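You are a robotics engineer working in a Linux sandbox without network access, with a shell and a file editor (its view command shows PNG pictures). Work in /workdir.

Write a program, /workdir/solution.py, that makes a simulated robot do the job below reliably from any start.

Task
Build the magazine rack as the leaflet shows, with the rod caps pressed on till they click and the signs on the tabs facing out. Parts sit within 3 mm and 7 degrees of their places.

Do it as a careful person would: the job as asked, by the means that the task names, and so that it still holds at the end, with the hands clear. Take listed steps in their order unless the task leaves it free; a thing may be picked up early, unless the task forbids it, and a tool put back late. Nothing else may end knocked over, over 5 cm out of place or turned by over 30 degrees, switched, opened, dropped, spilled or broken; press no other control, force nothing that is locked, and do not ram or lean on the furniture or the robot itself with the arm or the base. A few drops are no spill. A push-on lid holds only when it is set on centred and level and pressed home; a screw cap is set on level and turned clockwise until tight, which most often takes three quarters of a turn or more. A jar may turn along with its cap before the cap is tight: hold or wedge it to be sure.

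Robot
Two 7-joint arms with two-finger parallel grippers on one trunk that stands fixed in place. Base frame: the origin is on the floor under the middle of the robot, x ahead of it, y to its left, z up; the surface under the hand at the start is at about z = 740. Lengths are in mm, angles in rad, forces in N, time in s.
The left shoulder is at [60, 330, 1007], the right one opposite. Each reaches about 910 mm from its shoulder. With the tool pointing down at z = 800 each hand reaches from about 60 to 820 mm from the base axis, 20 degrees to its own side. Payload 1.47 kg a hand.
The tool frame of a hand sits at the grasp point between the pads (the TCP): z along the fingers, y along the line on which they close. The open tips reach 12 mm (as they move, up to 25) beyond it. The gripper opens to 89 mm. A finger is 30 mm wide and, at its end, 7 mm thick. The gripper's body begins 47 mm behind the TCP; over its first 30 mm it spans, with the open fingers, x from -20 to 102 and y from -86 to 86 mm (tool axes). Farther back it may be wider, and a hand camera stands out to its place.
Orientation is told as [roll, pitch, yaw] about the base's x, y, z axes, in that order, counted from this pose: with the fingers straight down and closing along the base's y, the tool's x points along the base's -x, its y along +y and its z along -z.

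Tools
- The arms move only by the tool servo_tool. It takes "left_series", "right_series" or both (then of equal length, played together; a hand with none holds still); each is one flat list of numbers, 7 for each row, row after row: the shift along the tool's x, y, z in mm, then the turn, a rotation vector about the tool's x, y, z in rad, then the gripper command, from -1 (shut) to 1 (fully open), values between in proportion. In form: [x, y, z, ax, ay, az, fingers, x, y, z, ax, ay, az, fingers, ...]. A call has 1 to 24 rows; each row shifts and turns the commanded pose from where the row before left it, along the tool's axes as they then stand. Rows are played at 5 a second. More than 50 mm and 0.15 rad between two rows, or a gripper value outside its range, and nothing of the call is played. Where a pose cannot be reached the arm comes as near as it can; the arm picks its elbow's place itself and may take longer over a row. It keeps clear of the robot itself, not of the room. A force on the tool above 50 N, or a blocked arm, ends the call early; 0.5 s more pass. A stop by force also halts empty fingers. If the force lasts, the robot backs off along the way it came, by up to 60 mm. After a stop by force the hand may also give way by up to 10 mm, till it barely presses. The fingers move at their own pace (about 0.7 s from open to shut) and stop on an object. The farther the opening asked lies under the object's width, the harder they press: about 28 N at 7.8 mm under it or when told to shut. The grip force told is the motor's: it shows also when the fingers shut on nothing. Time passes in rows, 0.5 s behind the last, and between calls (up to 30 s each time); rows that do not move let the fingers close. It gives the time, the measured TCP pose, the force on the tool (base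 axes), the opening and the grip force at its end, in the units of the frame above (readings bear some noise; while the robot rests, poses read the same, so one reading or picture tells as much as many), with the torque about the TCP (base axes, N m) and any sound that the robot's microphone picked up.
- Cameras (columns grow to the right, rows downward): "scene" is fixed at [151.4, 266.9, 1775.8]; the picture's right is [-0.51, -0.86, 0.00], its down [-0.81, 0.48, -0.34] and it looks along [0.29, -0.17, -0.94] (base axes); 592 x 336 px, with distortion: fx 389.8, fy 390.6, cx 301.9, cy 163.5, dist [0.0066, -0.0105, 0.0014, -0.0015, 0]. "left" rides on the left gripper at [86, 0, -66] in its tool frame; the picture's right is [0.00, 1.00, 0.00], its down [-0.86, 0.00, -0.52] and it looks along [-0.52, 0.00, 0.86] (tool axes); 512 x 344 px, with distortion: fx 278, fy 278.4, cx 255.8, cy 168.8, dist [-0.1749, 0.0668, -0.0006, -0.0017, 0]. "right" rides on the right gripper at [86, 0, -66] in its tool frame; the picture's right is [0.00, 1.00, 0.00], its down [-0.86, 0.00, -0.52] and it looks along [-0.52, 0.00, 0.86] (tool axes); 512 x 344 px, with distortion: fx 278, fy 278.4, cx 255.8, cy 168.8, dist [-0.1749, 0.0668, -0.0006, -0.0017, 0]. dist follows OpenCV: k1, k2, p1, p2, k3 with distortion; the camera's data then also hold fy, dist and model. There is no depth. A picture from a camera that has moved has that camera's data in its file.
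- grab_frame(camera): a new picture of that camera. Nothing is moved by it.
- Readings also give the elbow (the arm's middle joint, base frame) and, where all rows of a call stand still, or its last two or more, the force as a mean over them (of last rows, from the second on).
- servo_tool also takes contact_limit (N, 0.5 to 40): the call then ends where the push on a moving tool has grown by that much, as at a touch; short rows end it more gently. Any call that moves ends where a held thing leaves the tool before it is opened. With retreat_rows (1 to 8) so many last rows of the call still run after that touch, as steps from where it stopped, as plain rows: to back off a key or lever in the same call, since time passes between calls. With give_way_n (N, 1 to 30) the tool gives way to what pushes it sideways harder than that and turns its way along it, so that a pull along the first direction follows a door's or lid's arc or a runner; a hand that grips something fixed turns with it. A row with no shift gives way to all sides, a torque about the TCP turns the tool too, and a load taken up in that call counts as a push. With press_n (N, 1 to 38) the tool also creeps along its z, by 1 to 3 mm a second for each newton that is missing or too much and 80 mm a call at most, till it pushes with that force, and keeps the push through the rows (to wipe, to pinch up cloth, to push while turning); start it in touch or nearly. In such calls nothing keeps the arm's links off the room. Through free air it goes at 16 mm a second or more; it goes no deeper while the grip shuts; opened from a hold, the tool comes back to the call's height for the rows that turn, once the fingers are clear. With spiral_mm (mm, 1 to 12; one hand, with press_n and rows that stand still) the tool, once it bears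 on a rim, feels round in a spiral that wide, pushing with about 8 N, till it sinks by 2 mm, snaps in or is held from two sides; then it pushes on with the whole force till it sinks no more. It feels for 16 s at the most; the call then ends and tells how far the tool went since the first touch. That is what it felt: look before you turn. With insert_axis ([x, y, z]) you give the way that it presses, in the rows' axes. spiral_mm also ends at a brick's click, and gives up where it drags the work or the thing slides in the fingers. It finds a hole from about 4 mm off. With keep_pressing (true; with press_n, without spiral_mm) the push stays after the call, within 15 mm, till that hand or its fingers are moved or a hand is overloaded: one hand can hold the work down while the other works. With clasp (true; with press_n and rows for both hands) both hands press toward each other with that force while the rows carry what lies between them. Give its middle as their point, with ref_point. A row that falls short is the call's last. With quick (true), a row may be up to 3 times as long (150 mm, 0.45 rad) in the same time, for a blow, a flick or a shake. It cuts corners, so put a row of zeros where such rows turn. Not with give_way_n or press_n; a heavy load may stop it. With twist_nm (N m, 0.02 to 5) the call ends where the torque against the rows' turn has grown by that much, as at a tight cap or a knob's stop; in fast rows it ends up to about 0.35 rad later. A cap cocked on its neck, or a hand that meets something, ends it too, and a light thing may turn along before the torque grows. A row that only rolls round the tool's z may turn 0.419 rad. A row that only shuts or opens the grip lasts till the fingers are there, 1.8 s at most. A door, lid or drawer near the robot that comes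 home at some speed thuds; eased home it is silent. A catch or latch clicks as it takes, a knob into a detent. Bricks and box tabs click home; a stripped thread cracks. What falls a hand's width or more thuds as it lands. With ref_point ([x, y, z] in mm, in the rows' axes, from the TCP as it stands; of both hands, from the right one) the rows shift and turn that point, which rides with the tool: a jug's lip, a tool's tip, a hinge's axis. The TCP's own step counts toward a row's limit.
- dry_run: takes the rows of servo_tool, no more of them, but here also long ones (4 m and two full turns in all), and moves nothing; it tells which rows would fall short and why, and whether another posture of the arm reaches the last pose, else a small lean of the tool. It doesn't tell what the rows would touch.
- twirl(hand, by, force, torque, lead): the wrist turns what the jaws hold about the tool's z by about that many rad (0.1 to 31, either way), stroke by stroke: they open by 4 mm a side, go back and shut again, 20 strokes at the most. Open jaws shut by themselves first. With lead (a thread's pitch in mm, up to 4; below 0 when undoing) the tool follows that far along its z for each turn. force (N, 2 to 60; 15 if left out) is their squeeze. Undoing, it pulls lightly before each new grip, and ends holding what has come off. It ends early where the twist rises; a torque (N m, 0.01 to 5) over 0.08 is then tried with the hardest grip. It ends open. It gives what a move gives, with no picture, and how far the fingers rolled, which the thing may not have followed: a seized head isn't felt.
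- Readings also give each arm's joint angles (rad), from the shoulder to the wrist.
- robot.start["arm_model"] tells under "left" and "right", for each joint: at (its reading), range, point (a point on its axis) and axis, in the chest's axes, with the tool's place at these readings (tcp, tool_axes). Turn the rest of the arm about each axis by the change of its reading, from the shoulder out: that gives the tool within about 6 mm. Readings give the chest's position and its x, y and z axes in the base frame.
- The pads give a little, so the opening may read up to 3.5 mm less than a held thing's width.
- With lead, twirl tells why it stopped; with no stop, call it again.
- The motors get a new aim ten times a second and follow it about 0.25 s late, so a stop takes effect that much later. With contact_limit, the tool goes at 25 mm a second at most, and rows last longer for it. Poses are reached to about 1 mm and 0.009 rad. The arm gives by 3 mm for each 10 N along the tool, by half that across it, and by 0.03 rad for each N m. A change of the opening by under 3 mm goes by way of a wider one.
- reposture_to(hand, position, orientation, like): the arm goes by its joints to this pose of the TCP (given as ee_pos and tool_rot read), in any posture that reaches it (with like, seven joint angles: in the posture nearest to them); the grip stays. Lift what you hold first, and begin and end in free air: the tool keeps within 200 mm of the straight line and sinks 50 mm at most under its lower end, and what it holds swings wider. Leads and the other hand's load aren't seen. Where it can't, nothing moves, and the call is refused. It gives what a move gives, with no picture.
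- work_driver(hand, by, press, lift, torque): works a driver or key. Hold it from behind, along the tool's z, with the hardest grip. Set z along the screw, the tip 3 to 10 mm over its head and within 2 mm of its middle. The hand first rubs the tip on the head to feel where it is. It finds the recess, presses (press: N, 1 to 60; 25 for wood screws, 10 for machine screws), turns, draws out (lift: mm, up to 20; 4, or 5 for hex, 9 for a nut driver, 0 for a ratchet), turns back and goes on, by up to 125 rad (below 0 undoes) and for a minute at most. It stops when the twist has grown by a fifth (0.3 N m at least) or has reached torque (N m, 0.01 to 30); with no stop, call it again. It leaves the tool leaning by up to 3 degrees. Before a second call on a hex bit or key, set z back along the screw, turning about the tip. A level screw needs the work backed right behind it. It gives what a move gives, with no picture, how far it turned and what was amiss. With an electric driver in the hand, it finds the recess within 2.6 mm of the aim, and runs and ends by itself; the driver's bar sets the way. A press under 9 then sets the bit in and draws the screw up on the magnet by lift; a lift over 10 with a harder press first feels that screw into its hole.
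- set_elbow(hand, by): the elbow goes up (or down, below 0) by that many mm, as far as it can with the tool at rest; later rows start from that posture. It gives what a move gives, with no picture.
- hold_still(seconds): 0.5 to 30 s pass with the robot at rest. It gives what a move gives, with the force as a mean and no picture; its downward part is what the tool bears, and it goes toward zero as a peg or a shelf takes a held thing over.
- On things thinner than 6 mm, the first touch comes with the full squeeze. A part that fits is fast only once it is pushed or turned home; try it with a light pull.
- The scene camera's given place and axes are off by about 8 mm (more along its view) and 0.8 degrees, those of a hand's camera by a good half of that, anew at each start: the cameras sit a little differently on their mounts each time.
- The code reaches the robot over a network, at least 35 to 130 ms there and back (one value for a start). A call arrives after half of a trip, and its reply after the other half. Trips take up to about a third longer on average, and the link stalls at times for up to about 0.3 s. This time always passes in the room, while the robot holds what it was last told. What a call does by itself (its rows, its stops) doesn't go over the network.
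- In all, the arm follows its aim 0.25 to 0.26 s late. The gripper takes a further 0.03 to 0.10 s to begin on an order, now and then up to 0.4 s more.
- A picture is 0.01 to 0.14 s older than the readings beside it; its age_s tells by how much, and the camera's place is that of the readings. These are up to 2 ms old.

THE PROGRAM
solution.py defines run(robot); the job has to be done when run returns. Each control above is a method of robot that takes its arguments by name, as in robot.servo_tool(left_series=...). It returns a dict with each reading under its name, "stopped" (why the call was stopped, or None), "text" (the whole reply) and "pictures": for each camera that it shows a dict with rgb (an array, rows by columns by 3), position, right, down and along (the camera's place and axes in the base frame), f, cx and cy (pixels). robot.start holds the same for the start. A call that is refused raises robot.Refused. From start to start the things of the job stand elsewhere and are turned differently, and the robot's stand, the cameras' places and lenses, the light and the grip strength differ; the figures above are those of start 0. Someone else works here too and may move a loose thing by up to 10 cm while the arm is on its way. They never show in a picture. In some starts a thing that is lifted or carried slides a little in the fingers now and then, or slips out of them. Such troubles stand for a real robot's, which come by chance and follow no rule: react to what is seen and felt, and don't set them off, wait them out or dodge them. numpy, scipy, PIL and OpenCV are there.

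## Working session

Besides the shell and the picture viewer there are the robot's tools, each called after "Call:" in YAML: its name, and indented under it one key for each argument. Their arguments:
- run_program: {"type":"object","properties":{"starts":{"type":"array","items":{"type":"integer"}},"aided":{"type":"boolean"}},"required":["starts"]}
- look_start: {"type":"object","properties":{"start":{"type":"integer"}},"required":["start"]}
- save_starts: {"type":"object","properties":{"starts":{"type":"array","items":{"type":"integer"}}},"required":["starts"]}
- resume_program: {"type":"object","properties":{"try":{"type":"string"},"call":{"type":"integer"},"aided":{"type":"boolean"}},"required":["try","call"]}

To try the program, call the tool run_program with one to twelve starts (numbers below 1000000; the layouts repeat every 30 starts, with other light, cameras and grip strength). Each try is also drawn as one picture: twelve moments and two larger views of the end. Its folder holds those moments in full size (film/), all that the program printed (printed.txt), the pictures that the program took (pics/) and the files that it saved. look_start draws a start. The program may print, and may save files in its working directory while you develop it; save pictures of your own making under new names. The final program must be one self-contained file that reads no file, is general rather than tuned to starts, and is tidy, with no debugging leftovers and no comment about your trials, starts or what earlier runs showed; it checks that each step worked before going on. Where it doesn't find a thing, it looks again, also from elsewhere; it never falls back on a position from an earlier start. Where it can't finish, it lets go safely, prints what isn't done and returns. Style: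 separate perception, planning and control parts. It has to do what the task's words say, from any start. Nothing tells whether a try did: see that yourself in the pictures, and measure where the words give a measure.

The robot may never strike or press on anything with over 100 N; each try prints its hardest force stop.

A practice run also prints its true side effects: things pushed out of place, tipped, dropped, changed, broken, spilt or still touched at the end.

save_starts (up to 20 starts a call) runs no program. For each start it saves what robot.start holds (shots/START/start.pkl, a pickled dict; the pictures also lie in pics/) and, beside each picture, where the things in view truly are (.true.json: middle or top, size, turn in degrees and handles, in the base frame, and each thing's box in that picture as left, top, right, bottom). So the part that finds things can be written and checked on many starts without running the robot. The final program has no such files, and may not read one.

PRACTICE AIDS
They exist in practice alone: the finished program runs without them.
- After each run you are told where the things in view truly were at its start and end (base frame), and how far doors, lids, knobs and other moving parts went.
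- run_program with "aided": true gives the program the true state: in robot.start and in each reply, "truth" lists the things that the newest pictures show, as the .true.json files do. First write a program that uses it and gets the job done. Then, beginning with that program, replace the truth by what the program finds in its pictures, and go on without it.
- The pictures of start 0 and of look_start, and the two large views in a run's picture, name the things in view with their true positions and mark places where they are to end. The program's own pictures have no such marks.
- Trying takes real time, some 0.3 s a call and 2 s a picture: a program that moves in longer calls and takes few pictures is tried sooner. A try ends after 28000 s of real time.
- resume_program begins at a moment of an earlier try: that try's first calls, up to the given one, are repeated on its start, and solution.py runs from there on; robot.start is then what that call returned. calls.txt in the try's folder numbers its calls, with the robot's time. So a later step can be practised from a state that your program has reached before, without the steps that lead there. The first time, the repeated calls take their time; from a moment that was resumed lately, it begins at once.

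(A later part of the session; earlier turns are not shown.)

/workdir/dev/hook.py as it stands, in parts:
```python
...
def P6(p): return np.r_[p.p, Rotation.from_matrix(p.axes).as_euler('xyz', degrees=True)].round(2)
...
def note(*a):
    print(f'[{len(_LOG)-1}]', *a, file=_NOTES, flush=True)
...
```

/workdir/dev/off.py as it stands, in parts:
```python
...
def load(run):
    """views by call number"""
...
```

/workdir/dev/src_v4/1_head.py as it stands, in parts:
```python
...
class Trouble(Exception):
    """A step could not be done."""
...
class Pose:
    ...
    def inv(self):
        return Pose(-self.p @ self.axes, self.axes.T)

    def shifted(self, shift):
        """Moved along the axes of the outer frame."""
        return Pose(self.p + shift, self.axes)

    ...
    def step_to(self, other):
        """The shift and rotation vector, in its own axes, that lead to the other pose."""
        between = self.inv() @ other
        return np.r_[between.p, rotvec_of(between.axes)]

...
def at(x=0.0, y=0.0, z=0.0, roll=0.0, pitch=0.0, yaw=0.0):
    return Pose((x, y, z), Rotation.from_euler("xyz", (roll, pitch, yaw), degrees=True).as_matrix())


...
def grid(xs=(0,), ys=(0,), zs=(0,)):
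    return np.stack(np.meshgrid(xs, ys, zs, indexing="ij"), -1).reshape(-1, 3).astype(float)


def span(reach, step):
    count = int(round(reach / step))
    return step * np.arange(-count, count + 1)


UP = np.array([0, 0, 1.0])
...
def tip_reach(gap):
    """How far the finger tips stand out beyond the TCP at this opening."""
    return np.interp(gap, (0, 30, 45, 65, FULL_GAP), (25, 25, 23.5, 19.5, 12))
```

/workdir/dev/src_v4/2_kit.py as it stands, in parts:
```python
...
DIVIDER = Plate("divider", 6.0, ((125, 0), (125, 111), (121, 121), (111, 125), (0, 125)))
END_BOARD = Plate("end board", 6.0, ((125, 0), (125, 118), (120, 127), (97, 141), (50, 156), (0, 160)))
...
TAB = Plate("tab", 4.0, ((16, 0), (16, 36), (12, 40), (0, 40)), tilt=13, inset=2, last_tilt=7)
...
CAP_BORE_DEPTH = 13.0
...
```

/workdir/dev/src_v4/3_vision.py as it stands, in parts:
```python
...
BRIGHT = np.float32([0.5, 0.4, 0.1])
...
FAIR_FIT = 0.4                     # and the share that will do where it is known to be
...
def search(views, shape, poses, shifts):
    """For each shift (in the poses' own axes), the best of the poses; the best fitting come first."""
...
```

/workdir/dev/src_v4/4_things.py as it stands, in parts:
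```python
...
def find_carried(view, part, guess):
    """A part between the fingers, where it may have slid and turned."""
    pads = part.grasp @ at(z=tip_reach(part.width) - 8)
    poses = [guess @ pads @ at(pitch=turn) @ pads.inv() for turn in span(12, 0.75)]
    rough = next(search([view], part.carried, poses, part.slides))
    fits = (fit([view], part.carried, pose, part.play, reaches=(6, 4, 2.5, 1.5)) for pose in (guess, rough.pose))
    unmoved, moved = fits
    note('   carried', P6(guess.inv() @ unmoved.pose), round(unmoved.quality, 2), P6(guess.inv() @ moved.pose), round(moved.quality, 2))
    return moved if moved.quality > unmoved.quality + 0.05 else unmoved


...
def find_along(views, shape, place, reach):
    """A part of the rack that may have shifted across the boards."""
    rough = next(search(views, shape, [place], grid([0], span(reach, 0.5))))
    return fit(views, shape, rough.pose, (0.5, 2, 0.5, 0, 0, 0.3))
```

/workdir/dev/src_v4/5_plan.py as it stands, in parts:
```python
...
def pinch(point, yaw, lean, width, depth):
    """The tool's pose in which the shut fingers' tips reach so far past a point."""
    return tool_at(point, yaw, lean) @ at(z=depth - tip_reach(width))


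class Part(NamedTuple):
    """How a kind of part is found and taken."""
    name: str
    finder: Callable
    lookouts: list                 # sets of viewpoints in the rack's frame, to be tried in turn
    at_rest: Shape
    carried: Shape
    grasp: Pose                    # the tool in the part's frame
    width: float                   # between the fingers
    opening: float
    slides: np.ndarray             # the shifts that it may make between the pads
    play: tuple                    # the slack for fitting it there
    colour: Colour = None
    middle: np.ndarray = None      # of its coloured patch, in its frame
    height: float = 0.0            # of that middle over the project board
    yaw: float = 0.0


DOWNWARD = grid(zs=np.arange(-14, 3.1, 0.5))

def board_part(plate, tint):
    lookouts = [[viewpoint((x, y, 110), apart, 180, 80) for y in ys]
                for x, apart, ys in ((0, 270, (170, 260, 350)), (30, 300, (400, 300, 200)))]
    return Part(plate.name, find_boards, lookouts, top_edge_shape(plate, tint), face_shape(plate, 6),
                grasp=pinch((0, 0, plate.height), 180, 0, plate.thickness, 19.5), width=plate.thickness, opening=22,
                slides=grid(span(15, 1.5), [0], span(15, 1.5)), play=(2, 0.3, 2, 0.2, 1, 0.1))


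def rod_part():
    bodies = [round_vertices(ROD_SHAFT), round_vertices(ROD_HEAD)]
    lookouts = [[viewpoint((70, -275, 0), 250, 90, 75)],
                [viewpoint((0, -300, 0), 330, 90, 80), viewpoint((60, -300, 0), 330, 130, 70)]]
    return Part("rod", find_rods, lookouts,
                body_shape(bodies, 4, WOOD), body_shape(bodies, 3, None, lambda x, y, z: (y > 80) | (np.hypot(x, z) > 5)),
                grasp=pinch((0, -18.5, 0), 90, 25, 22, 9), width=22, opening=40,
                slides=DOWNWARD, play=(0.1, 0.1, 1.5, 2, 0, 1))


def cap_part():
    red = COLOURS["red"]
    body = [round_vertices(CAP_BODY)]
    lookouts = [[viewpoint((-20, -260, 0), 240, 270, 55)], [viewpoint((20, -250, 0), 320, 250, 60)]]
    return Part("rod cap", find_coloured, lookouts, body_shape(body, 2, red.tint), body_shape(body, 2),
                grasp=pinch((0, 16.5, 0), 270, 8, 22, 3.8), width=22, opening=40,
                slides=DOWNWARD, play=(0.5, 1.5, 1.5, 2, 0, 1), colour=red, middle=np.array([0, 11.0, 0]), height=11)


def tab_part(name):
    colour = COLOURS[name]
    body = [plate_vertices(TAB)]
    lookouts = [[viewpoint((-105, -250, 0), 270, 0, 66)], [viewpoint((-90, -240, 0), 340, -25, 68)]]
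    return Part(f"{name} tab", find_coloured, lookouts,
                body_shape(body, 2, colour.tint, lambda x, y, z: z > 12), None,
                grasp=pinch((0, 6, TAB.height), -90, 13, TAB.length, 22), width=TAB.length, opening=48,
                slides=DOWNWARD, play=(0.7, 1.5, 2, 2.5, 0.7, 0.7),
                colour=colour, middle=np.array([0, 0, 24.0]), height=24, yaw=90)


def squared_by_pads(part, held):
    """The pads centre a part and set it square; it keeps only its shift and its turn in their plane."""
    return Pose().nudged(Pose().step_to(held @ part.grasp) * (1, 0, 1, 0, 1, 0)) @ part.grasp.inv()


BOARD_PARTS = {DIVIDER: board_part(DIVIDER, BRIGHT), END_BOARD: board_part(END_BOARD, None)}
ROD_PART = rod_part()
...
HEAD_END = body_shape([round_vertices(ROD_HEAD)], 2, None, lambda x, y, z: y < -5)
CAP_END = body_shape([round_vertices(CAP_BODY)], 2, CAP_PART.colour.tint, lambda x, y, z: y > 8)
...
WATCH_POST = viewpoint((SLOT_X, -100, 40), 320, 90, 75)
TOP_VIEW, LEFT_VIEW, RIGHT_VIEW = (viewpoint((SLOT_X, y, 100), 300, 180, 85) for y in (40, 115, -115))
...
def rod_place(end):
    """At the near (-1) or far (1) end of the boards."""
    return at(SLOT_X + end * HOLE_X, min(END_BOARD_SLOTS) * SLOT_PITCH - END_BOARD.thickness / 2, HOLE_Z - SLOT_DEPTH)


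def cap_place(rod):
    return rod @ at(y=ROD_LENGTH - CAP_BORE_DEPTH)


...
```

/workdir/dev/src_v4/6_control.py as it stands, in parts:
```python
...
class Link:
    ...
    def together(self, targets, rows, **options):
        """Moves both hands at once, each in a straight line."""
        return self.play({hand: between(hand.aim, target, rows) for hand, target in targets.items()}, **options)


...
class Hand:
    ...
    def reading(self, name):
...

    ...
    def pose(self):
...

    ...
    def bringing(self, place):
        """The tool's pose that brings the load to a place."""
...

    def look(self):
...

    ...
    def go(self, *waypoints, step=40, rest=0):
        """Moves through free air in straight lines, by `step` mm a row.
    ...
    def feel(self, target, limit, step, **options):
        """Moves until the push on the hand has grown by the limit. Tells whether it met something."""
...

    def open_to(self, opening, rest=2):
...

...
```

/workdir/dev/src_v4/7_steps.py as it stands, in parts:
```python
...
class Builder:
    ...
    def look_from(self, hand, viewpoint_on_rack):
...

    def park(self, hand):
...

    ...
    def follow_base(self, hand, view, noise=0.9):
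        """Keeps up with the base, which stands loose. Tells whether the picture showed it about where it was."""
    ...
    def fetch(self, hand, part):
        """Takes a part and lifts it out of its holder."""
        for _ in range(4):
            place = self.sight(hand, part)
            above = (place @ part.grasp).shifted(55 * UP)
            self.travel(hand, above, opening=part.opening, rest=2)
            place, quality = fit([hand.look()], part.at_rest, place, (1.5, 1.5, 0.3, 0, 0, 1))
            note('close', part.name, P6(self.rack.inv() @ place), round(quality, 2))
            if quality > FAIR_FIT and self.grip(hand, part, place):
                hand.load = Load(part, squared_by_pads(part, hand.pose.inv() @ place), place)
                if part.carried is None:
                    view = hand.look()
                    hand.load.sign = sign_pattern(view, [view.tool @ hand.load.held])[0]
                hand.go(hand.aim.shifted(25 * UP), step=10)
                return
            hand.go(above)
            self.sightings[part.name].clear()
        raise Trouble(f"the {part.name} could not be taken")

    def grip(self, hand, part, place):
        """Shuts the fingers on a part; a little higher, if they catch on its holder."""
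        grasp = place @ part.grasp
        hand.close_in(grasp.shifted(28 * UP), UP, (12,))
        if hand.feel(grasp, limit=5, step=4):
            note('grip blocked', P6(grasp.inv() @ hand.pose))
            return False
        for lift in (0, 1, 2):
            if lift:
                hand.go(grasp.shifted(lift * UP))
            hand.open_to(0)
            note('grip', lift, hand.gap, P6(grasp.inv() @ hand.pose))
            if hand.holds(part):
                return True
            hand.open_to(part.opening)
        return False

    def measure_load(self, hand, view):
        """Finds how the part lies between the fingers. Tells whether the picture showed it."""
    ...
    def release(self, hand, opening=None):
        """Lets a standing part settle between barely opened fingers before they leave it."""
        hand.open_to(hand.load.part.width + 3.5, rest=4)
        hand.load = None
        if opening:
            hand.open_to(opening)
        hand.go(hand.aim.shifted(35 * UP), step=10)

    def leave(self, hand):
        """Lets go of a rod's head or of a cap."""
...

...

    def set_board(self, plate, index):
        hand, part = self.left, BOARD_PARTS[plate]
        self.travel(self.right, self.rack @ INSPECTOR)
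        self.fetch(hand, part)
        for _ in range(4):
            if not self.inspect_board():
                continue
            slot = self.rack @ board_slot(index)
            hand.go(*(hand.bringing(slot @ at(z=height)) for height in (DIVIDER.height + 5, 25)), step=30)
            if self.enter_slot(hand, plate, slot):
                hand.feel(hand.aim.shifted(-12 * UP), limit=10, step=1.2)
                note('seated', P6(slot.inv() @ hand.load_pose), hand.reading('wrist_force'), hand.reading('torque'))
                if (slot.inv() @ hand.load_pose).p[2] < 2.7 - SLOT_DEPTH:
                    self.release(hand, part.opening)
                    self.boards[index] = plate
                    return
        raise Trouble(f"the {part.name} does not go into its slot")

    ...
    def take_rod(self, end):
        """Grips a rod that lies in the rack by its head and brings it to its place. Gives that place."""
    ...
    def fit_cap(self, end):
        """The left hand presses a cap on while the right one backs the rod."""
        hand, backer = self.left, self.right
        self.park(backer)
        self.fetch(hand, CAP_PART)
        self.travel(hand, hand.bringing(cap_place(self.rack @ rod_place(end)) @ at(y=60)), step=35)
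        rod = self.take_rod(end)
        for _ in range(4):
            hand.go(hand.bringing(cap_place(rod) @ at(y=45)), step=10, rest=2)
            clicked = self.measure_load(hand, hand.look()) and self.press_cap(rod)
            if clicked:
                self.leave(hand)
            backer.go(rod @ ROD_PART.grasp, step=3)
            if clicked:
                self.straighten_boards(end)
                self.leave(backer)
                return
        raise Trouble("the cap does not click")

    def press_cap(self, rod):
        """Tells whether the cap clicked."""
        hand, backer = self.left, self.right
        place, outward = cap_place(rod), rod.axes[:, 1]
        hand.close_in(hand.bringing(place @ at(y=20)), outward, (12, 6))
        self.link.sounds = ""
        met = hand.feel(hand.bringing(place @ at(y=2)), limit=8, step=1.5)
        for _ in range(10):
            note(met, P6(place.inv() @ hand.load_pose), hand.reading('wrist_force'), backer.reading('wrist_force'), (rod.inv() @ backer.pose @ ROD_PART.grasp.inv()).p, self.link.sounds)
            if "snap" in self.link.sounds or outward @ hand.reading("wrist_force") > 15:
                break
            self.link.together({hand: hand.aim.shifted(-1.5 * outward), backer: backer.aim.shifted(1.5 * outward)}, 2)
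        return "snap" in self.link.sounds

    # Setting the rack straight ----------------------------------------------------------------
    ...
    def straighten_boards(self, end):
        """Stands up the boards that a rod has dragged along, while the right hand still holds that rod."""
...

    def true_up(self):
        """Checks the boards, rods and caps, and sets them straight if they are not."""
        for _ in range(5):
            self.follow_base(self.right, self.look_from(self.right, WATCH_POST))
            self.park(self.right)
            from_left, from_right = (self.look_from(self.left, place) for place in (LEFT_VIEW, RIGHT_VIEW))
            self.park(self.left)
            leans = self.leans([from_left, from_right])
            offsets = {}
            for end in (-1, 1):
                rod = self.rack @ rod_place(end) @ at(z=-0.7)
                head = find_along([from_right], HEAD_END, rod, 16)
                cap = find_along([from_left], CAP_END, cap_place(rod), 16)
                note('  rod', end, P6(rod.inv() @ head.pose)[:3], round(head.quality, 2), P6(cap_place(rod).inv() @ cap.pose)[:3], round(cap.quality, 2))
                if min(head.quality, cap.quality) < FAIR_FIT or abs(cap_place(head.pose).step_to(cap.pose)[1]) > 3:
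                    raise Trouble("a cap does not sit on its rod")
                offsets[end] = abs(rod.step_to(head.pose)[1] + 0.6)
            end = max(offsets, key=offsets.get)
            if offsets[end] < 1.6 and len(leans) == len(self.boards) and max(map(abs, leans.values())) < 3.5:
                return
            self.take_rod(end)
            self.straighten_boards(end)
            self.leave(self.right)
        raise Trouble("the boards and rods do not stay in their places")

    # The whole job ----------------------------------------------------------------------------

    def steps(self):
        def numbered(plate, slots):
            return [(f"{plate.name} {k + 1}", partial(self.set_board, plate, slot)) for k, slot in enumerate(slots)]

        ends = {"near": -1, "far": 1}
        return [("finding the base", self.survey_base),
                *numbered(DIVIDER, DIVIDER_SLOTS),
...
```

View /tmp/a.png

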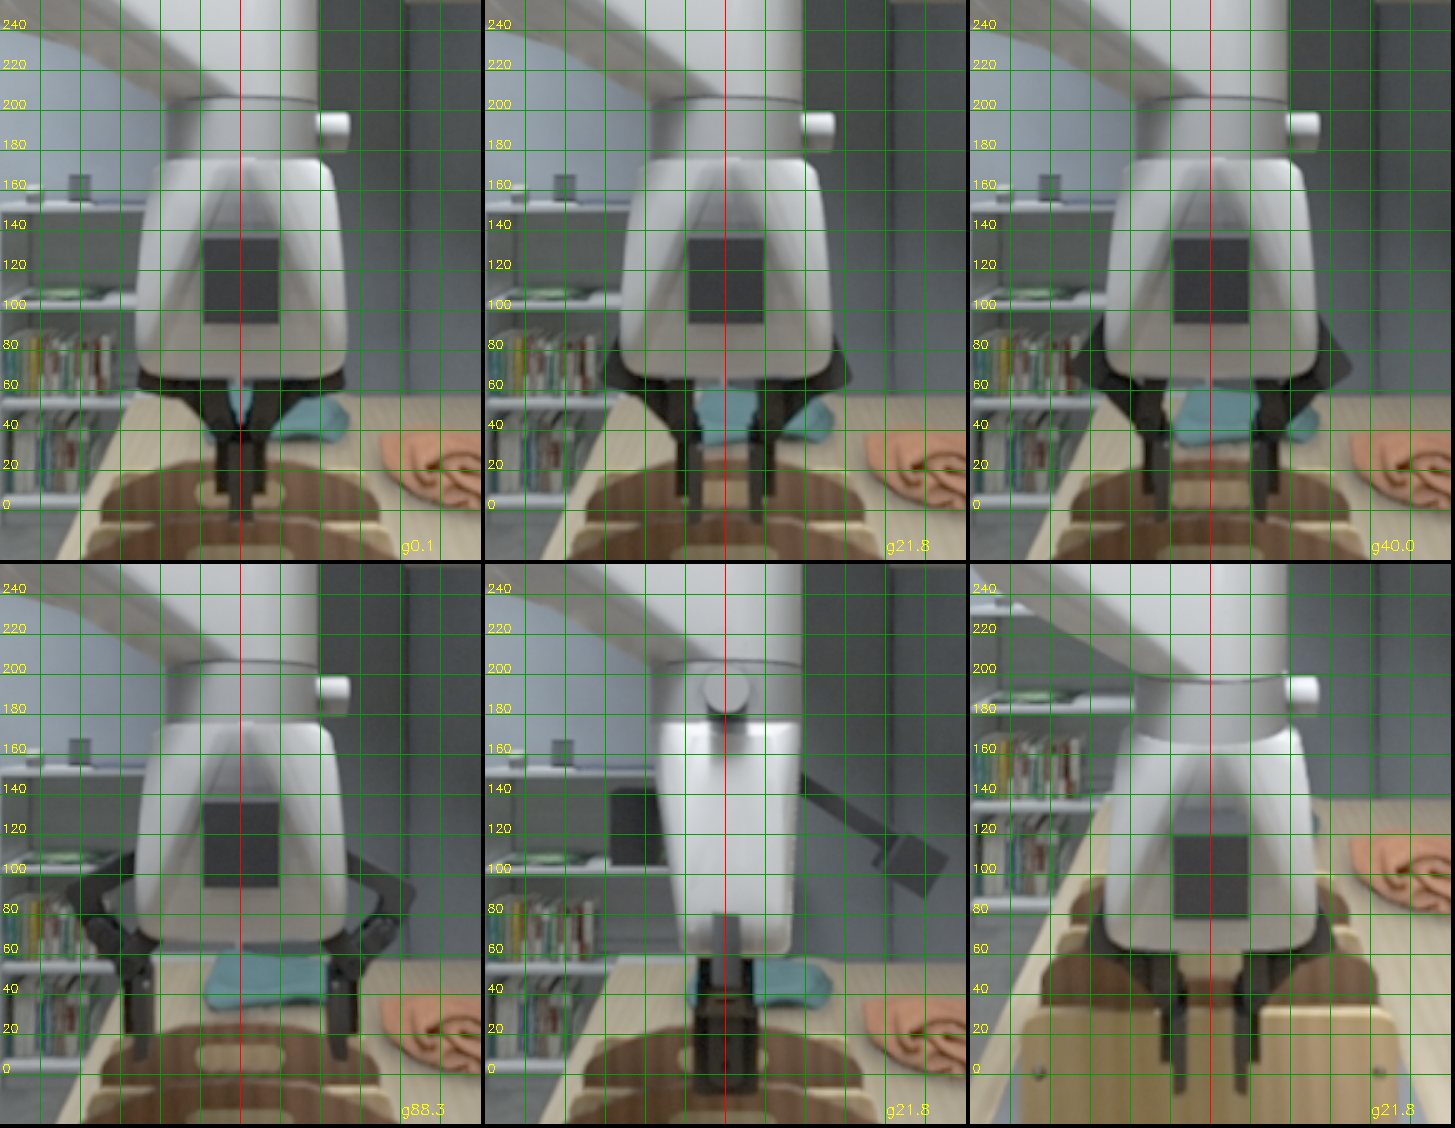

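```bash
cd /workdir && python3 - <<'E'
import re
def sub(f,a,b,n=1):
    s=open(f).read(); assert s.count(a)>=1,(f,a); 
    if n==1: assert s.count(a)==1,(f,a,s.count(a))
    open(f,'w').write(s.replace(a,b))
P='src/5_plan.py';S='src/7_steps.py';T='src/4_things.py';C='src/6_control.py'
# parts
sub(P,'''    width: float                   # between the fingers
    opening: float
    slides: np.ndarray             # the shifts that it may make between the pads
    play: tuple                    # the slack for fitting it there
''','''    depth: float                   # how far down over it the fingers come
    width: float                   # between them
    opening: float
    slides: np.ndarray = None      # the shifts that it may make between the pads,
    turns: tuple = (0,)            # its turns there,
    play: tuple = None             # and the slack for fitting it there
''')
sub(P,'def board_part(plate, tint):','def board_part(plate, tint, depth):')
sub(P,'''plate.thickness, 19.5), width=plate.thickness, opening=22,
                slides=grid(span(15, 1.5), [0], span(15, 1.5)), play=''','''plate.thickness, depth),
                depth=depth, width=plate.thickness, opening=22,
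                slides=grid(span(15, 1.5), [0], span(21, 1.5)), turns=span(12, 0.75), play=''')
sub(P,'''22, 9), width=22, opening=40,
                slides=DOWNWARD, play''','''22, 9), depth=20, width=22, opening=40,
                slides=DOWNWARD, turns=span(12, 0.75), play''')
sub(P,'''22, 3.8), width=22, opening=40,
                slides=DOWNWARD, play=(0.5, 1.5, 1.5, 2, 0, 1)''','''22, 3.8), depth=20, width=22, opening=40,
                slides=DOWNWARD, play=(0.5, 1.5, 1.5, 0.5, 0, 1)''')
sub(P,'''TAB.length, 22), width=TAB.length, opening=48,
                slides=DOWNWARD, play=(0.7, 1.5, 2, 2.5, 0.7, 0.7),
''','''TAB.length, 22), depth=20, width=TAB.length, opening=48,
''')
sub(P,'BOARD_PARTS = {DIVIDER: board_part(DIVIDER, BRIGHT), END_BOARD: board_part(END_BOARD, None)}',
'''# The end boards stand between the dividers and keep the knuckles from coming down farther over these.
BOARD_PARTS = {DIVIDER: board_part(DIVIDER, BRIGHT, 19.5), END_BOARD: board_part(END_BOARD, None, 34)}
FIRM_DEPTH, SHALLOW_DEPTH = 34.0, 16.5''')
sub(T,'for turn in span(12, 0.75)]\n    rough = next(search([view], part.carried','for turn in part.turns]\n    rough = next(search([view], part.carried')
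sub(S,'.shifted(55 * UP)\n','.shifted((part.depth + 35) * UP)\n')
sub(S,'grasp.shifted(28 * UP), UP','grasp.shifted((part.depth + 8) * UP), UP')
sub(S,'''        hand.open_to(hand.load.part.width + 3.5, rest=4)
        hand.load = None
        if opening:
            hand.open_to(opening)
        hand.go(hand.aim.shifted(35 * UP), step=10)
''','''        hand.open_to(hand.load.part.width + 3.5, rest=4)
        hand.load = None
        if opening:
            hand.open_to(opening)
        hand.go(hand.aim.shifted(48 * UP), step=10)
''')
sub(S,'''            hand.go(*(hand.bringing(slot @ at(z=height)) for height in (DIVIDER.height + 5, 25)), step=30)
''','''            hand.go(*(hand.bringing(slot @ at(z=height)) for height in (DIVIDER.height + 5, 25)), step=30)
            if plate.height - (hand.load.held.inv() @ (0, 0, tip_reach(0)))[2] < SHALLOW_DEPTH:
                self.grip_afresh(hand, plate, slot @ at(y=-10))
''')
sub(S,'''    def set_board(self, plate, index):''','''    def grip_afresh(self, hand, plate, place):
        """Stands a board that hangs low in the fingers on the base and grips it deeper."""
        hand.go(hand.bringing(place @ at(z=10)))
        if hand.feel(hand.bringing(place @ at(z=-8)), limit=4, step=1.5):
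            hand.open_to(plate.thickness + 4, rest=4)
            hand.feel(place @ pinch((0, 0, plate.height), 180, 0, plate.thickness, FIRM_DEPTH), limit=6, step=4)
            hand.open_to(0)
            hand.load.held = squared_by_pads(hand.load.part, hand.pose.inv() @ place)
            note('afresh', P6(hand.load.part.grasp @ hand.load.held), hand.gap)
        hand.go(hand.aim.shifted(25 * UP), step=10)

    def set_board(self, plate, index):''')
sub(S,'''            hand.go(hand.bringing(cap_place(rod) @ at(y=45)), step=10, rest=2)
            clicked = self.measure_load(hand, hand.look()) and self.press_cap(rod)
            if clicked:
                self.leave(hand)
            backer.go(rod @ ROD_PART.grasp, step=3)
            if clicked:
                self.straighten_boards(end)
                self.leave(backer)
                return
        raise Trouble("the cap does not click")
''','''            hand.go(hand.bringing(cap_place(rod) @ at(y=45)), step=10, rest=2)
            backer.go(rod @ ROD_PART.grasp, step=3)
            if self.measure_load(hand, hand.look()) and self.press_cap(rod):
                self.leave(hand)
                backer.go(rod @ ROD_PART.grasp, step=3)
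                self.straighten_boards(end)
                self.leave(backer)
                return
        raise Trouble("the cap does not click")
''')
sub(S,'''        """Tells whether the cap clicked."""''','''        """Presses the cap on, and rocks it if it is home but askew. Tells whether it clicked."""''')
sub(S,'''outward @ hand.reading("wrist_force") > 15:''','''outward @ hand.reading("wrist_force") > 8:''')
sub(S,'''        return "snap" in self.link.sounds
''','''        pressed = hand.aim @ hand.load.held @ at(y=CAP_BORE_DEPTH / 2)
        for roll in (-4, 4, -8, 8, 0):
            if "snap" not in self.link.sounds:
                self.link.together({hand: hand.bringing(pressed @ at(roll=roll) @ at(y=-CAP_BORE_DEPTH / 2))}, 4)
                note('rock', roll, hand.reading('wrist_force'), self.link.sounds)
        return "snap" in self.link.sounds
''')
s=open(S).read()
a=s.index('    def true_up(self):'); b=s.index('    # The whole job')
s=s[:a]+'''    def rod_offset(self, end, from_left, from_right):
        """How far a rod lies from its place; None if its head or its cap is not to be seen."""
        rod = self.rack @ rod_place(end) @ at(z=-0.7)
        head = find_along([from_right], HEAD_END, rod, 16)
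        cap = find_along([from_left], CAP_END, cap_place(rod), 16)
        note('  rod', end, P6(rod.inv() @ head.pose)[:3], round(head.quality, 2), P6(cap_place(rod).inv() @ cap.pose)[:3], round(cap.quality, 2))
        if min(head.quality, cap.quality) < FAIR_FIT or abs(cap_place(head.pose).step_to(cap.pose)[1]) > 3:
            return None
        return abs(rod.step_to(head.pose)[1] + 0.6)

    def true_up(self):
        """Checks the boards, rods and caps, and sets them straight if they are not."""
        for aside in (0, -30, 20, -50, 0, -30):
            self.follow_base(self.right, self.look_from(self.right, WATCH_POST))
            self.park(self.right)
            views = [self.look_from(self.left, place.shifted((aside, 0, 0))) for place in (LEFT_VIEW, RIGHT_VIEW)]
            self.park(self.left)
            leans = self.leans(views)
            offsets = {end: self.rod_offset(end, *views) for end in (-1, 1)}
            if None in offsets.values() or len(leans) < len(self.boards):
                continue
            end = max(offsets, key=offsets.get)
            if offsets[end] < 1.6 and max(map(abs, leans.values())) < 3.5:
                return
            self.take_rod(end)
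            self.straighten_boards(end)
            self.leave(self.right)
        raise Trouble("the boards, rods and caps are not all to be seen in their places")

'''+s[b:]
open(S,'w').write(s)
E
./build.sh "" && grep -h "  leans" runs/02[124]*/notes.txt | awk -F'(' '{print NF-1}' | sort | uniq -c; python3 - <<'E'
import pickle
st=pickle.load(open('/workdir/shots/0/start.pkl','rb'))
for h in ('left','right'): print({k:v for k,v in st['arm_model'][h].items() if k in('range','point')})
E
```

```text
    249 5
{'range': [[-3.05433, 3.05433], [-2.02458, 2.05949], [-3.05433, 3.05433], [-0.05236, 3.15905], [-3.05433, 3.05433], [-1.65806, 3.10669], [-3.05433, 3.05433]], 'point': [[60.0, 330.0, 0.0], [60.0, 330.0, 0.0], [35.0, 511.2, 228.9], [78.2, 490.3, 250.2], [353.3, 272.4, 263.7], [353.3, 272.4, 263.7], [407.6, 219.2, 166.7]]}
{'range': [[-3.05433, 3.05433], [-2.02458, 2.05949], [-3.05433, 3.05433], [-0.05236, 3.15905], [-3.05433, 3.05433], [-1.65806, 3.10669], [-3.05433, 3.05433]], 'point': [[60.0, -330.0, 0.0], [60.0, -330.0, 0.0], [11.7, -376.0, 285.3], [51.7, -344.1, 297.2], [324.7, -125.3, 327.5], [324.7, -125.3, 327.5], [383.8, -77.5, 230.5]]}
```

```bash
cd /workdir && wc -l src/*.py && cat build.sh && cat src/1_head.py src/2_kit.py
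```

```text
  102 src/1_head.py
   56 src/2_kit.py
  256 src/3_vision.py
  306 src/4_things.py
  173 src/5_plan.py
  158 src/6_control.py
  518 src/7_steps.py
 1569 total
#!/bin/bash
# build.sh ["python line"]  -> solution.py with dev hooks
{ cat src/[1-9]*.py; echo; echo "$1"; cat dev/hook.py; } > solution.py
python3 -m py_compile solution.py
"""Builds the magazine rack of the leaflet: dividers, end boards, tie rods, rod caps and season tabs.

Lengths are in mm and forces in N; angles are in degrees unless they are rotation vectors.
The rack's frame lies in the middle of the base's top face: x along the slots, away from the tabs,
y to the left, z up.
"""
from functools import partial
from typing import Callable, NamedTuple

import cv2
import numpy as np
from scipy import ndimage
from scipy.spatial import ConvexHull
from scipy.spatial.transform import Rotation


class Trouble(Exception):
    """A step could not be done."""


class Lost(Trouble):
    """A part has left the fingers."""


# ---------------------------------------------------------------------------------------------
# Geometry
# ---------------------------------------------------------------------------------------------

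def rotation(rotvec):
    return cv2.Rodrigues(np.asarray(rotvec, float))[0]


def rotvec_of(matrix):
    return Rotation.from_matrix(matrix).as_rotvec()


def unit(vectors):
    return vectors / np.maximum(np.linalg.norm(vectors, axis=-1, keepdims=True), 1e-9)


class Pose:
    """A place with its axes. `a @ b` chains poses, `a @ points` carries points along."""

    def __init__(self, p=(0, 0, 0), axes=np.eye(3)):
        self.p = np.array(p, float)
        self.axes = np.array(axes, float)

    def __matmul__(self, other):
        if isinstance(other, Pose):
            return Pose(self @ other.p, self.axes @ other.axes)
        return np.asarray(other, float) @ self.axes.T + self.p

    def inv(self):
        return Pose(-self.p @ self.axes, self.axes.T)

    def shifted(self, shift):
        """Moved along the axes of the outer frame."""
        return Pose(self.p + shift, self.axes)

    def nudged(self, step):
        """Moved by a shift and a rotation vector in its own axes."""
        return self @ Pose(step[:3], rotation(step[3:6]))

    def step_to(self, other):
        """The shift and rotation vector, in its own axes, that lead to the other pose."""
        between = self.inv() @ other
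        return np.r_[between.p, rotvec_of(between.axes)]

    @property
    def yaw(self):
        return np.degrees(np.arctan2(-self.axes[0, 1], self.axes[1, 1]))


def at(x=0.0, y=0.0, z=0.0, roll=0.0, pitch=0.0, yaw=0.0):
    return Pose((x, y, z), Rotation.from_euler("xyz", (roll, pitch, yaw), degrees=True).as_matrix())


def distance(a, b):
    return np.linalg.norm(a.p - b.p)


def grid(xs=(0,), ys=(0,), zs=(0,)):
    return np.stack(np.meshgrid(xs, ys, zs, indexing="ij"), -1).reshape(-1, 3).astype(float)


def span(reach, step):
    count = int(round(reach / step))
    return step * np.arange(-count, count + 1)


UP = np.array([0, 0, 1.0])
FINGERS_DOWN = Pose(axes=np.diag([-1.0, 1.0, -1.0]))
CAMERA_MOUNT = Pose((86.3, 0, -66), np.array([[0, 1, 0], [-0.85574, 0, -0.5174], [-0.5174, 0, 0.85574]]).T)
FULL_GAP = 89.0
TABLE_Z = 740.0


def tip_reach(gap):
    """How far the finger tips stand out beyond the TCP at this opening."""
    return np.interp(gap, (0, 30, 45, 65, FULL_GAP), (25, 25, 23.5, 19.5, 12))


# ---------------------------------------------------------------------------------------------
# The kit and its leaflet
# ---------------------------------------------------------------------------------------------

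MAT_Z = TABLE_Z + 9                # top of the project board
BASE_SIZE = (300.0, 210.0, 20.0)
SLOT_PITCH = 42.0
SLOT_X, SLOT_SIZE = 12.0, (251.2, 7.2)
TAB_SLOT_X, TAB_SLOT_SIZE = -134.1, (5.0, 33.2)
SLOT_DEPTH = 10.0


class Plate(NamedTuple):
    """A flat part. Its frame lies in the middle of its lower edge: x along it, y across, z up."""
    name: str
    thickness: float
    half_outline: tuple            # (x, z) from the lower corner round to the middle of the top
    tilt: float = 2.5              # with which it is dipped into its slot, one corner first,
    inset: float = 4.0             # how far from the slot's end,
    last_tilt: float = 0.0         # and the tilt that it keeps until it is let go

    @property
    def length(self):
        return 2 * self.half_outline[0][0]

    @property
    def height(self):
        return self.half_outline[-1][1]

    @property
    def outline(self):
        return [*self.half_outline, *((-x, z) for x, z in self.half_outline[-2::-1])]


DIVIDER = Plate("divider", 6.0, ((125, 0), (125, 111), (121, 121), (111, 125), (0, 125)))
END_BOARD = Plate("end board", 6.0, ((125, 0), (125, 118), (120, 127), (97, 141), (50, 156), (0, 160)))
# A tab stays tilted away from its left neighbour, which leaves room for the finger between them.
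TAB = Plate("tab", 4.0, ((16, 0), (16, 36), (12, 40), (0, 40)), tilt=13, inset=2, last_tilt=7)
SIGN_Z = 22.0                      # the middle of a tab's sign
HOLE_X, HOLE_Z = 112.0, 85.0       # the rod holes in a board's frame

# Round parts as (y, radius) along their axis. A rod's frame lies under its head, y toward its tip;
# a cap's lies in its mouth, y toward its closed end.
ROD_LENGTH = 190.0
ROD_SHAFT = ((0, 4), (ROD_LENGTH - 4, 4), (ROD_LENGTH, 1.6))
ROD_HEAD = ((-20, 8), (-19, 10), (-17, 11), (-3, 11), (-1, 10), (0, 8))
CAP_BODY = ((0, 10), (1, 11), (18, 11), (21, 10), (22, 8))
CAP_BORE_DEPTH = 13.0
ROD_REST = 18.0                    # how high the kit holds a rod's axis over the project board

# The leaflet's steps; slots count from the middle one to the left.
DIVIDER_SLOTS = (1, 0, -1)
END_BOARD_SLOTS = (-2, 2)
TABS_FROM_LEFT = ("green", "pink", "yellow", "blue")
```

```bash
cd /workdir && cat src/3_vision.py
```

```text
# ---------------------------------------------------------------------------------------------
# Perception: cameras and the fitting of outlines
# ---------------------------------------------------------------------------------------------

BRIGHT = np.float32([0.5, 0.4, 0.1])
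LUMA = np.float32([0.3, 0.59, 0.11])
GAMMA = 2.2
GOOD_FIT = 0.6                     # the share of an outline that lies on edges when the thing is found,
FAIR_FIT = 0.4                     # and the share that will do where it is known to be


class Camera:
    """A hand camera, with what is known of the errors in its given place and of its colour cast."""

    def __init__(self):
        self.mount_error = np.zeros(6)
        self.offsets = []
        self.grey = np.ones(3, np.float32)

    def note_offset(self, given_tool, read_tool):
        self.offsets.append(np.r_[given_tool.p - read_tool.p, rotvec_of(given_tool.axes @ read_tool.axes.T)])

    def tool_pose(self, given_tool):
        offset = np.median(self.offsets, axis=0)
        return Pose(given_tool.p - offset[:3], rotation(-offset[3:]) @ given_tool.axes)


class View:
    """One picture of a hand camera."""

    def __init__(self, picture, camera, read_tool, gap):
        self.rgb = picture["rgb"].astype(np.float32) / camera.grey
        self.focal = np.array([picture["f"], picture.get("fy", picture["f"])])
        self.centre = np.array([picture["cx"], picture["cy"]])
        self.distortion = picture.get("dist", np.zeros(5))
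        axes = np.array([picture["right"], picture["down"], picture["along"]]).T
        self.given_tool = Pose(picture["position"], rotation(rotvec_of(axes))) @ CAMERA_MOUNT.inv()
        self.camera = camera
        camera.note_offset(self.given_tool, read_tool)
        self.update()
        self.free = self._free_of_fingers(gap)
        self._slopes = {}

    def update(self):
        self.tool = self.camera.tool_pose(self.given_tool)
        self.pose = (self.tool @ CAMERA_MOUNT).nudged(self.camera.mount_error)

    def _free_of_fingers(self, gap):
        covered = np.ones(self.rgb.shape[:2], np.uint8)
        covered[5:-5, 5:-5] = 0
        tip = tip_reach(gap) - 1.3
        for sections in (((0, 0, 8), (17, 0, 9)), ((17, 0, 13), (40, -1, 14)), ((36, -1, 18), (62, -gap / 6, 34))):
            corners = np.array([(x, gap / 2 + y, tip - back) for back, *ys in sections for y in ys for x in (-16, 17)])
            for side in (1, -1):
                pixels = self.project(self.tool @ (corners * (1, side, 1)))
                cv2.fillConvexPoly(covered, cv2.convexHull(np.round(pixels).astype(np.int32)), 1)
        return 1 - cv2.dilate(covered, np.ones((5, 5), np.uint8))

    def project(self, points, pose=None):
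        """Pixels of points in the base frame."""
        local = (pose or self.pose).inv() @ points
        depth = np.maximum(local[..., 2], 1e-3)
        x, y = np.clip(local[..., 0] / depth, -2, 2), np.clip(local[..., 1] / depth, -2, 2)
        k1, k2, p1, p2, k3 = self.distortion
        r2 = x * x + y * y
        gain = 1 + r2 * (k1 + r2 * (k2 + r2 * k3))
        u = x * gain + 2 * p1 * x * y + p2 * (r2 + 2 * x * x)
        v = y * gain + 2 * p2 * x * y + p1 * (r2 + 2 * y * y)
        return np.stack([u, v], -1) * self.focal + self.centre

    def on_plane(self, pixel, plane):
        """The point of a plane that a pixel shows, in the plane's frame."""
        lens = np.array([[self.focal[0], 0, self.centre[0]], [0, self.focal[1], self.centre[1]], [0, 0, 1]])
        flat = cv2.undistortPoints(np.float64(pixel).reshape(1, 1, 2), lens, np.float64(self.distortion))
        eye = plane.inv() @ self.pose
        ray = eye.axes @ np.r_[flat.ravel(), 1]
        return eye.p - ray * eye.p[2] / min(ray[2], -1e-3)

    @staticmethod
    def sample(image, pixels, how=cv2.INTER_LINEAR):
        flat = pixels.reshape(-1, 2).astype(np.float32)
        table = np.resize(flat, (-(-len(flat) // 256), 256, 2))
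        values = cv2.remap(image, table, None, how, borderMode=cv2.BORDER_REPLICATE)
        return values.reshape(-1, *image.shape[2:])[:len(flat)].reshape(*pixels.shape[:-1], *image.shape[2:])

    def shows(self, pixels):
        return self.sample(self.free, pixels, cv2.INTER_NEAREST) > 0

    def colours(self, points):
        """The colours at those of the points that are in view."""
        pixels = self.project(points)
        return self.sample(self.rgb, pixels)[self.shows(pixels)]

    def from_above(self, plane, xs, ys):
        """The picture as it falls on a plane's grid (rows along x), and where it is valid."""
        pixels = self.project(plane @ grid(xs, ys)).reshape(len(xs), len(ys), 2)
        return self.sample(self.rgb, pixels), self.shows(pixels)

    def layers(self, tint):
        return self.rgb if tint is None else (self.rgb @ np.float32(tint))[..., None]

    def slopes(self, tint):
        """Change per pixel to the right and downward, as a share of the brightness there."""
        key = None if tint is None else tuple(tint)
        if key not in self._slopes:
            smooth = cv2.GaussianBlur(self.layers(tint), (0, 0), 0.8).reshape(*self.free.shape, -1)
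            level = cv2.GaussianBlur(self.rgb @ BRIGHT, (0, 0), 2)[..., None] + 15
            self._slopes[key] = [np.gradient(smooth, axis=axis) / level for axis in (1, 0)]
        return self._slopes[key]


class Outline(NamedTuple):
    """Short pieces of edge: where they lie, which way they run and which way is outside."""
    points: np.ndarray
    along: np.ndarray
    outward: np.ndarray

    def placed(self, pose):
        return Outline(pose @ self.points, self.along @ pose.axes.T, self.outward @ pose.axes.T)

    def only(self, keep):
        return Outline(*(part[keep] for part in self))

    def seen_in(self, view):
        """Pixels, directions and outward normals in a picture."""
        pixels = view.project(self.points)
        along = unit(view.project(self.points + 0.5 * self.along) - pixels)
        normal = along[:, ::-1] * (1, -1)
        outside = ((view.project(self.points + 0.5 * self.outward) - pixels) * normal).sum(1)
        return pixels, along, normal * np.where(outside < 0, -1, 1)[:, None]


def joined(outlines):
    return Outline(*(np.concatenate(parts) for parts in zip(*outlines)))


def edge(a, b, outward, step):
    a, b = np.array(a, float), np.array(b, float)
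    count = max(1, int(round(np.linalg.norm(b - a) / step)))
    share = (np.arange(count)[:, None] + 0.5) / count
    return Outline(a + share * (b - a), np.tile(unit(b - a), (count, 1)), np.tile(outward, (count, 1)).astype(float))


def silhouette(vertices, eye, step):
    """The outline of a convex body as seen from a point."""
    middle = vertices.mean(0)
    forward = unit(middle - eye)
    across = np.linalg.svd(forward[None])[2][1:]
    rays = vertices - eye
    ring = vertices[ConvexHull(rays @ across.T / np.maximum(rays @ forward, 1)[:, None]).vertices]
    pieces = []
    for a, b in zip(ring, np.roll(ring, -1, 0)):
        outward = unit(np.cross(b - a, a - eye))
        pieces.append(edge(a, b, outward * np.sign(outward @ (a - middle)), step))
    return joined(pieces)


class Shape(NamedTuple):
    """How a thing looks: its outline for an eye in its frame, and a tint that is stronger inside it."""
    outline: Callable
    tint: object = None

    def placed(self, pose, view):
        return self.outline(pose.inv() @ view.pose.p).placed(pose)


class Found(NamedTuple):
    pose: Pose
    quality: float


def edge_strength(view, shape, pose, shifts):
    """How well the outline lies on edges of the picture, for each of many shifts of the pose."""
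    outline = shape.placed(pose, view)
    _, along, normal = outline.seen_in(view)
    pixels = view.project(outline.points + shifts[:, None])
    right, down = (view.sample(slope, pixels).reshape(*pixels.shape[:2], -1) for slope in view.slopes(shape.tint))
    across = right * normal[:, :1] + down * normal[:, 1:]
    lengthwise = np.linalg.norm(right * along[:, :1] + down * along[:, 1:], axis=-1)
    across = np.linalg.norm(across, axis=-1) if shape.tint is None else -across[..., 0]
    strength = np.maximum(across - lengthwise, 0)
    shown = view.shows(pixels)
    return (shown * strength / (strength + 0.06)).sum(1) / np.maximum(shown.sum(1), 0.5 * shown.shape[1])


def search(views, shape, poses, shifts):
    """For each shift (in the poses' own axes), the best of the poses; the best fitting come first."""
    scores = np.array([np.mean([edge_strength(view, shape, pose, shifts @ pose.axes.T) for view in views], axis=0)
                       for pose in poses])
    best = scores.max(0)
    for index in np.argsort(-best):
        yield Found(poses[scores[:, index].argmax()] @ Pose(shifts[index]), best[index])


def nearby_edges(view, outline, tint, reach):
    """The edges of a picture within so many pixels of an outline: pixels, normals, found, in view."""
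    pixels, along, normal = outline.seen_in(view)
    offsets = span(reach + 2, 0.5)
    line = pixels[:, None] + normal[:, None] * offsets[:, None]
    strip = np.stack([line + side * along[:, None] for side in (-1, 0, 1)])
    colours = view.sample(view.rgb, strip, cv2.INTER_CUBIC).mean(0)
    level = (colours @ BRIGHT).mean(1)
    if reach < 3 and (tint is None or tint is BRIGHT):     # a lens blurs linear light, so edges lie true in that
        scale = level[:, None, None] + 5
        colours = scale / GAMMA * (np.maximum(colours, 0) / scale) ** GAMMA
    slope = 2 * ndimage.gaussian_filter1d(colours, 1.2, axis=1, order=1, mode="nearest")
    slope = np.linalg.norm(slope, axis=-1) / 1.7 if tint is None else -slope @ np.float32(tint)
    before, here, after = slope[:, 3:-5], slope[:, 4:-4], slope[:, 5:-3]
    peaks = np.where((here >= before) & (here > after), here, 0)
    pick = np.arange(len(pixels)), np.argmax(peaks * np.exp(-0.5 * (offsets[4:-4] / reach) ** 2), axis=1)
    bend = np.minimum(before[pick] - 2 * here[pick] + after[pick], -1e-6)
    offset = offsets[4:-4][pick[1]] + 0.25 * np.clip((before[pick] - after[pick]) / bend, -2, 2)
    shown = view.shows(pixels)
    found = shown & (peaks[pick] > 1.5 + 0.02 * level)
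    return pixels + normal * offset[:, None], normal, found, shown


def solve(misses, start, slack, softness, worth=60):
    """Robust least squares on misses in pixels, with each unknown held near 0 by its slack.

    Neighbouring misses err alike, so together they count as no more than `worth` measurements.
    """
    values = start.copy()
    base = misses(values)
    if len(base) < 4:
        return values
    nudges = np.minimum(slack, 1) * 1e-2
    slopes = np.stack([(misses(values + step) - base) / size for step, size in zip(np.diag(nudges), nudges)], 1)
    trust = min(1.0, worth / len(base)) / 0.25 ** 2
    for _ in range(8):
        miss = base + slopes @ (values - start)
        weighted = slopes.T * (trust / (1 + (miss / softness) ** 2))
        values = values - np.linalg.solve(weighted @ slopes + np.diag(slack ** -2.0),
                                          weighted @ miss + values / slack ** 2)
    return values


def fit(views, shape, guess, slack, reaches=(4, 2.5, 1.5)):
    """Lays a shape on the pictures' edges. The slack is how far off the guess may be (mm and degrees)."""
    slack = np.r_[slack[:3], np.radians(slack[3:]), 0.2] + 1e-4
    values = np.zeros(7)
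    for reach in reaches:
        pose = guess.nudged(values)
        outlines = [shape.outline(pose.inv() @ view.pose.p) for view in views]
        edges = [nearby_edges(view, outline.placed(pose), shape.tint, reach) for view, outline in zip(views, outlines)]

        def misses(trial):
            moved = guess.nudged(trial)
            return np.concatenate([((view.project(moved @ outline.points) - pixels) * normal).sum(1)[found] + trial[6]
                                   for view, outline, (pixels, normal, found, _) in zip(views, outlines, edges)])

        values = solve(misses, values, slack, softness=reach / 4)
    expected = sum(max(shown.sum(), 0.4 * len(shown)) for *_, shown in edges)
    return Found(guess.nudged(values), np.sum(np.abs(misses(values)) < 0.7) / expected)
```

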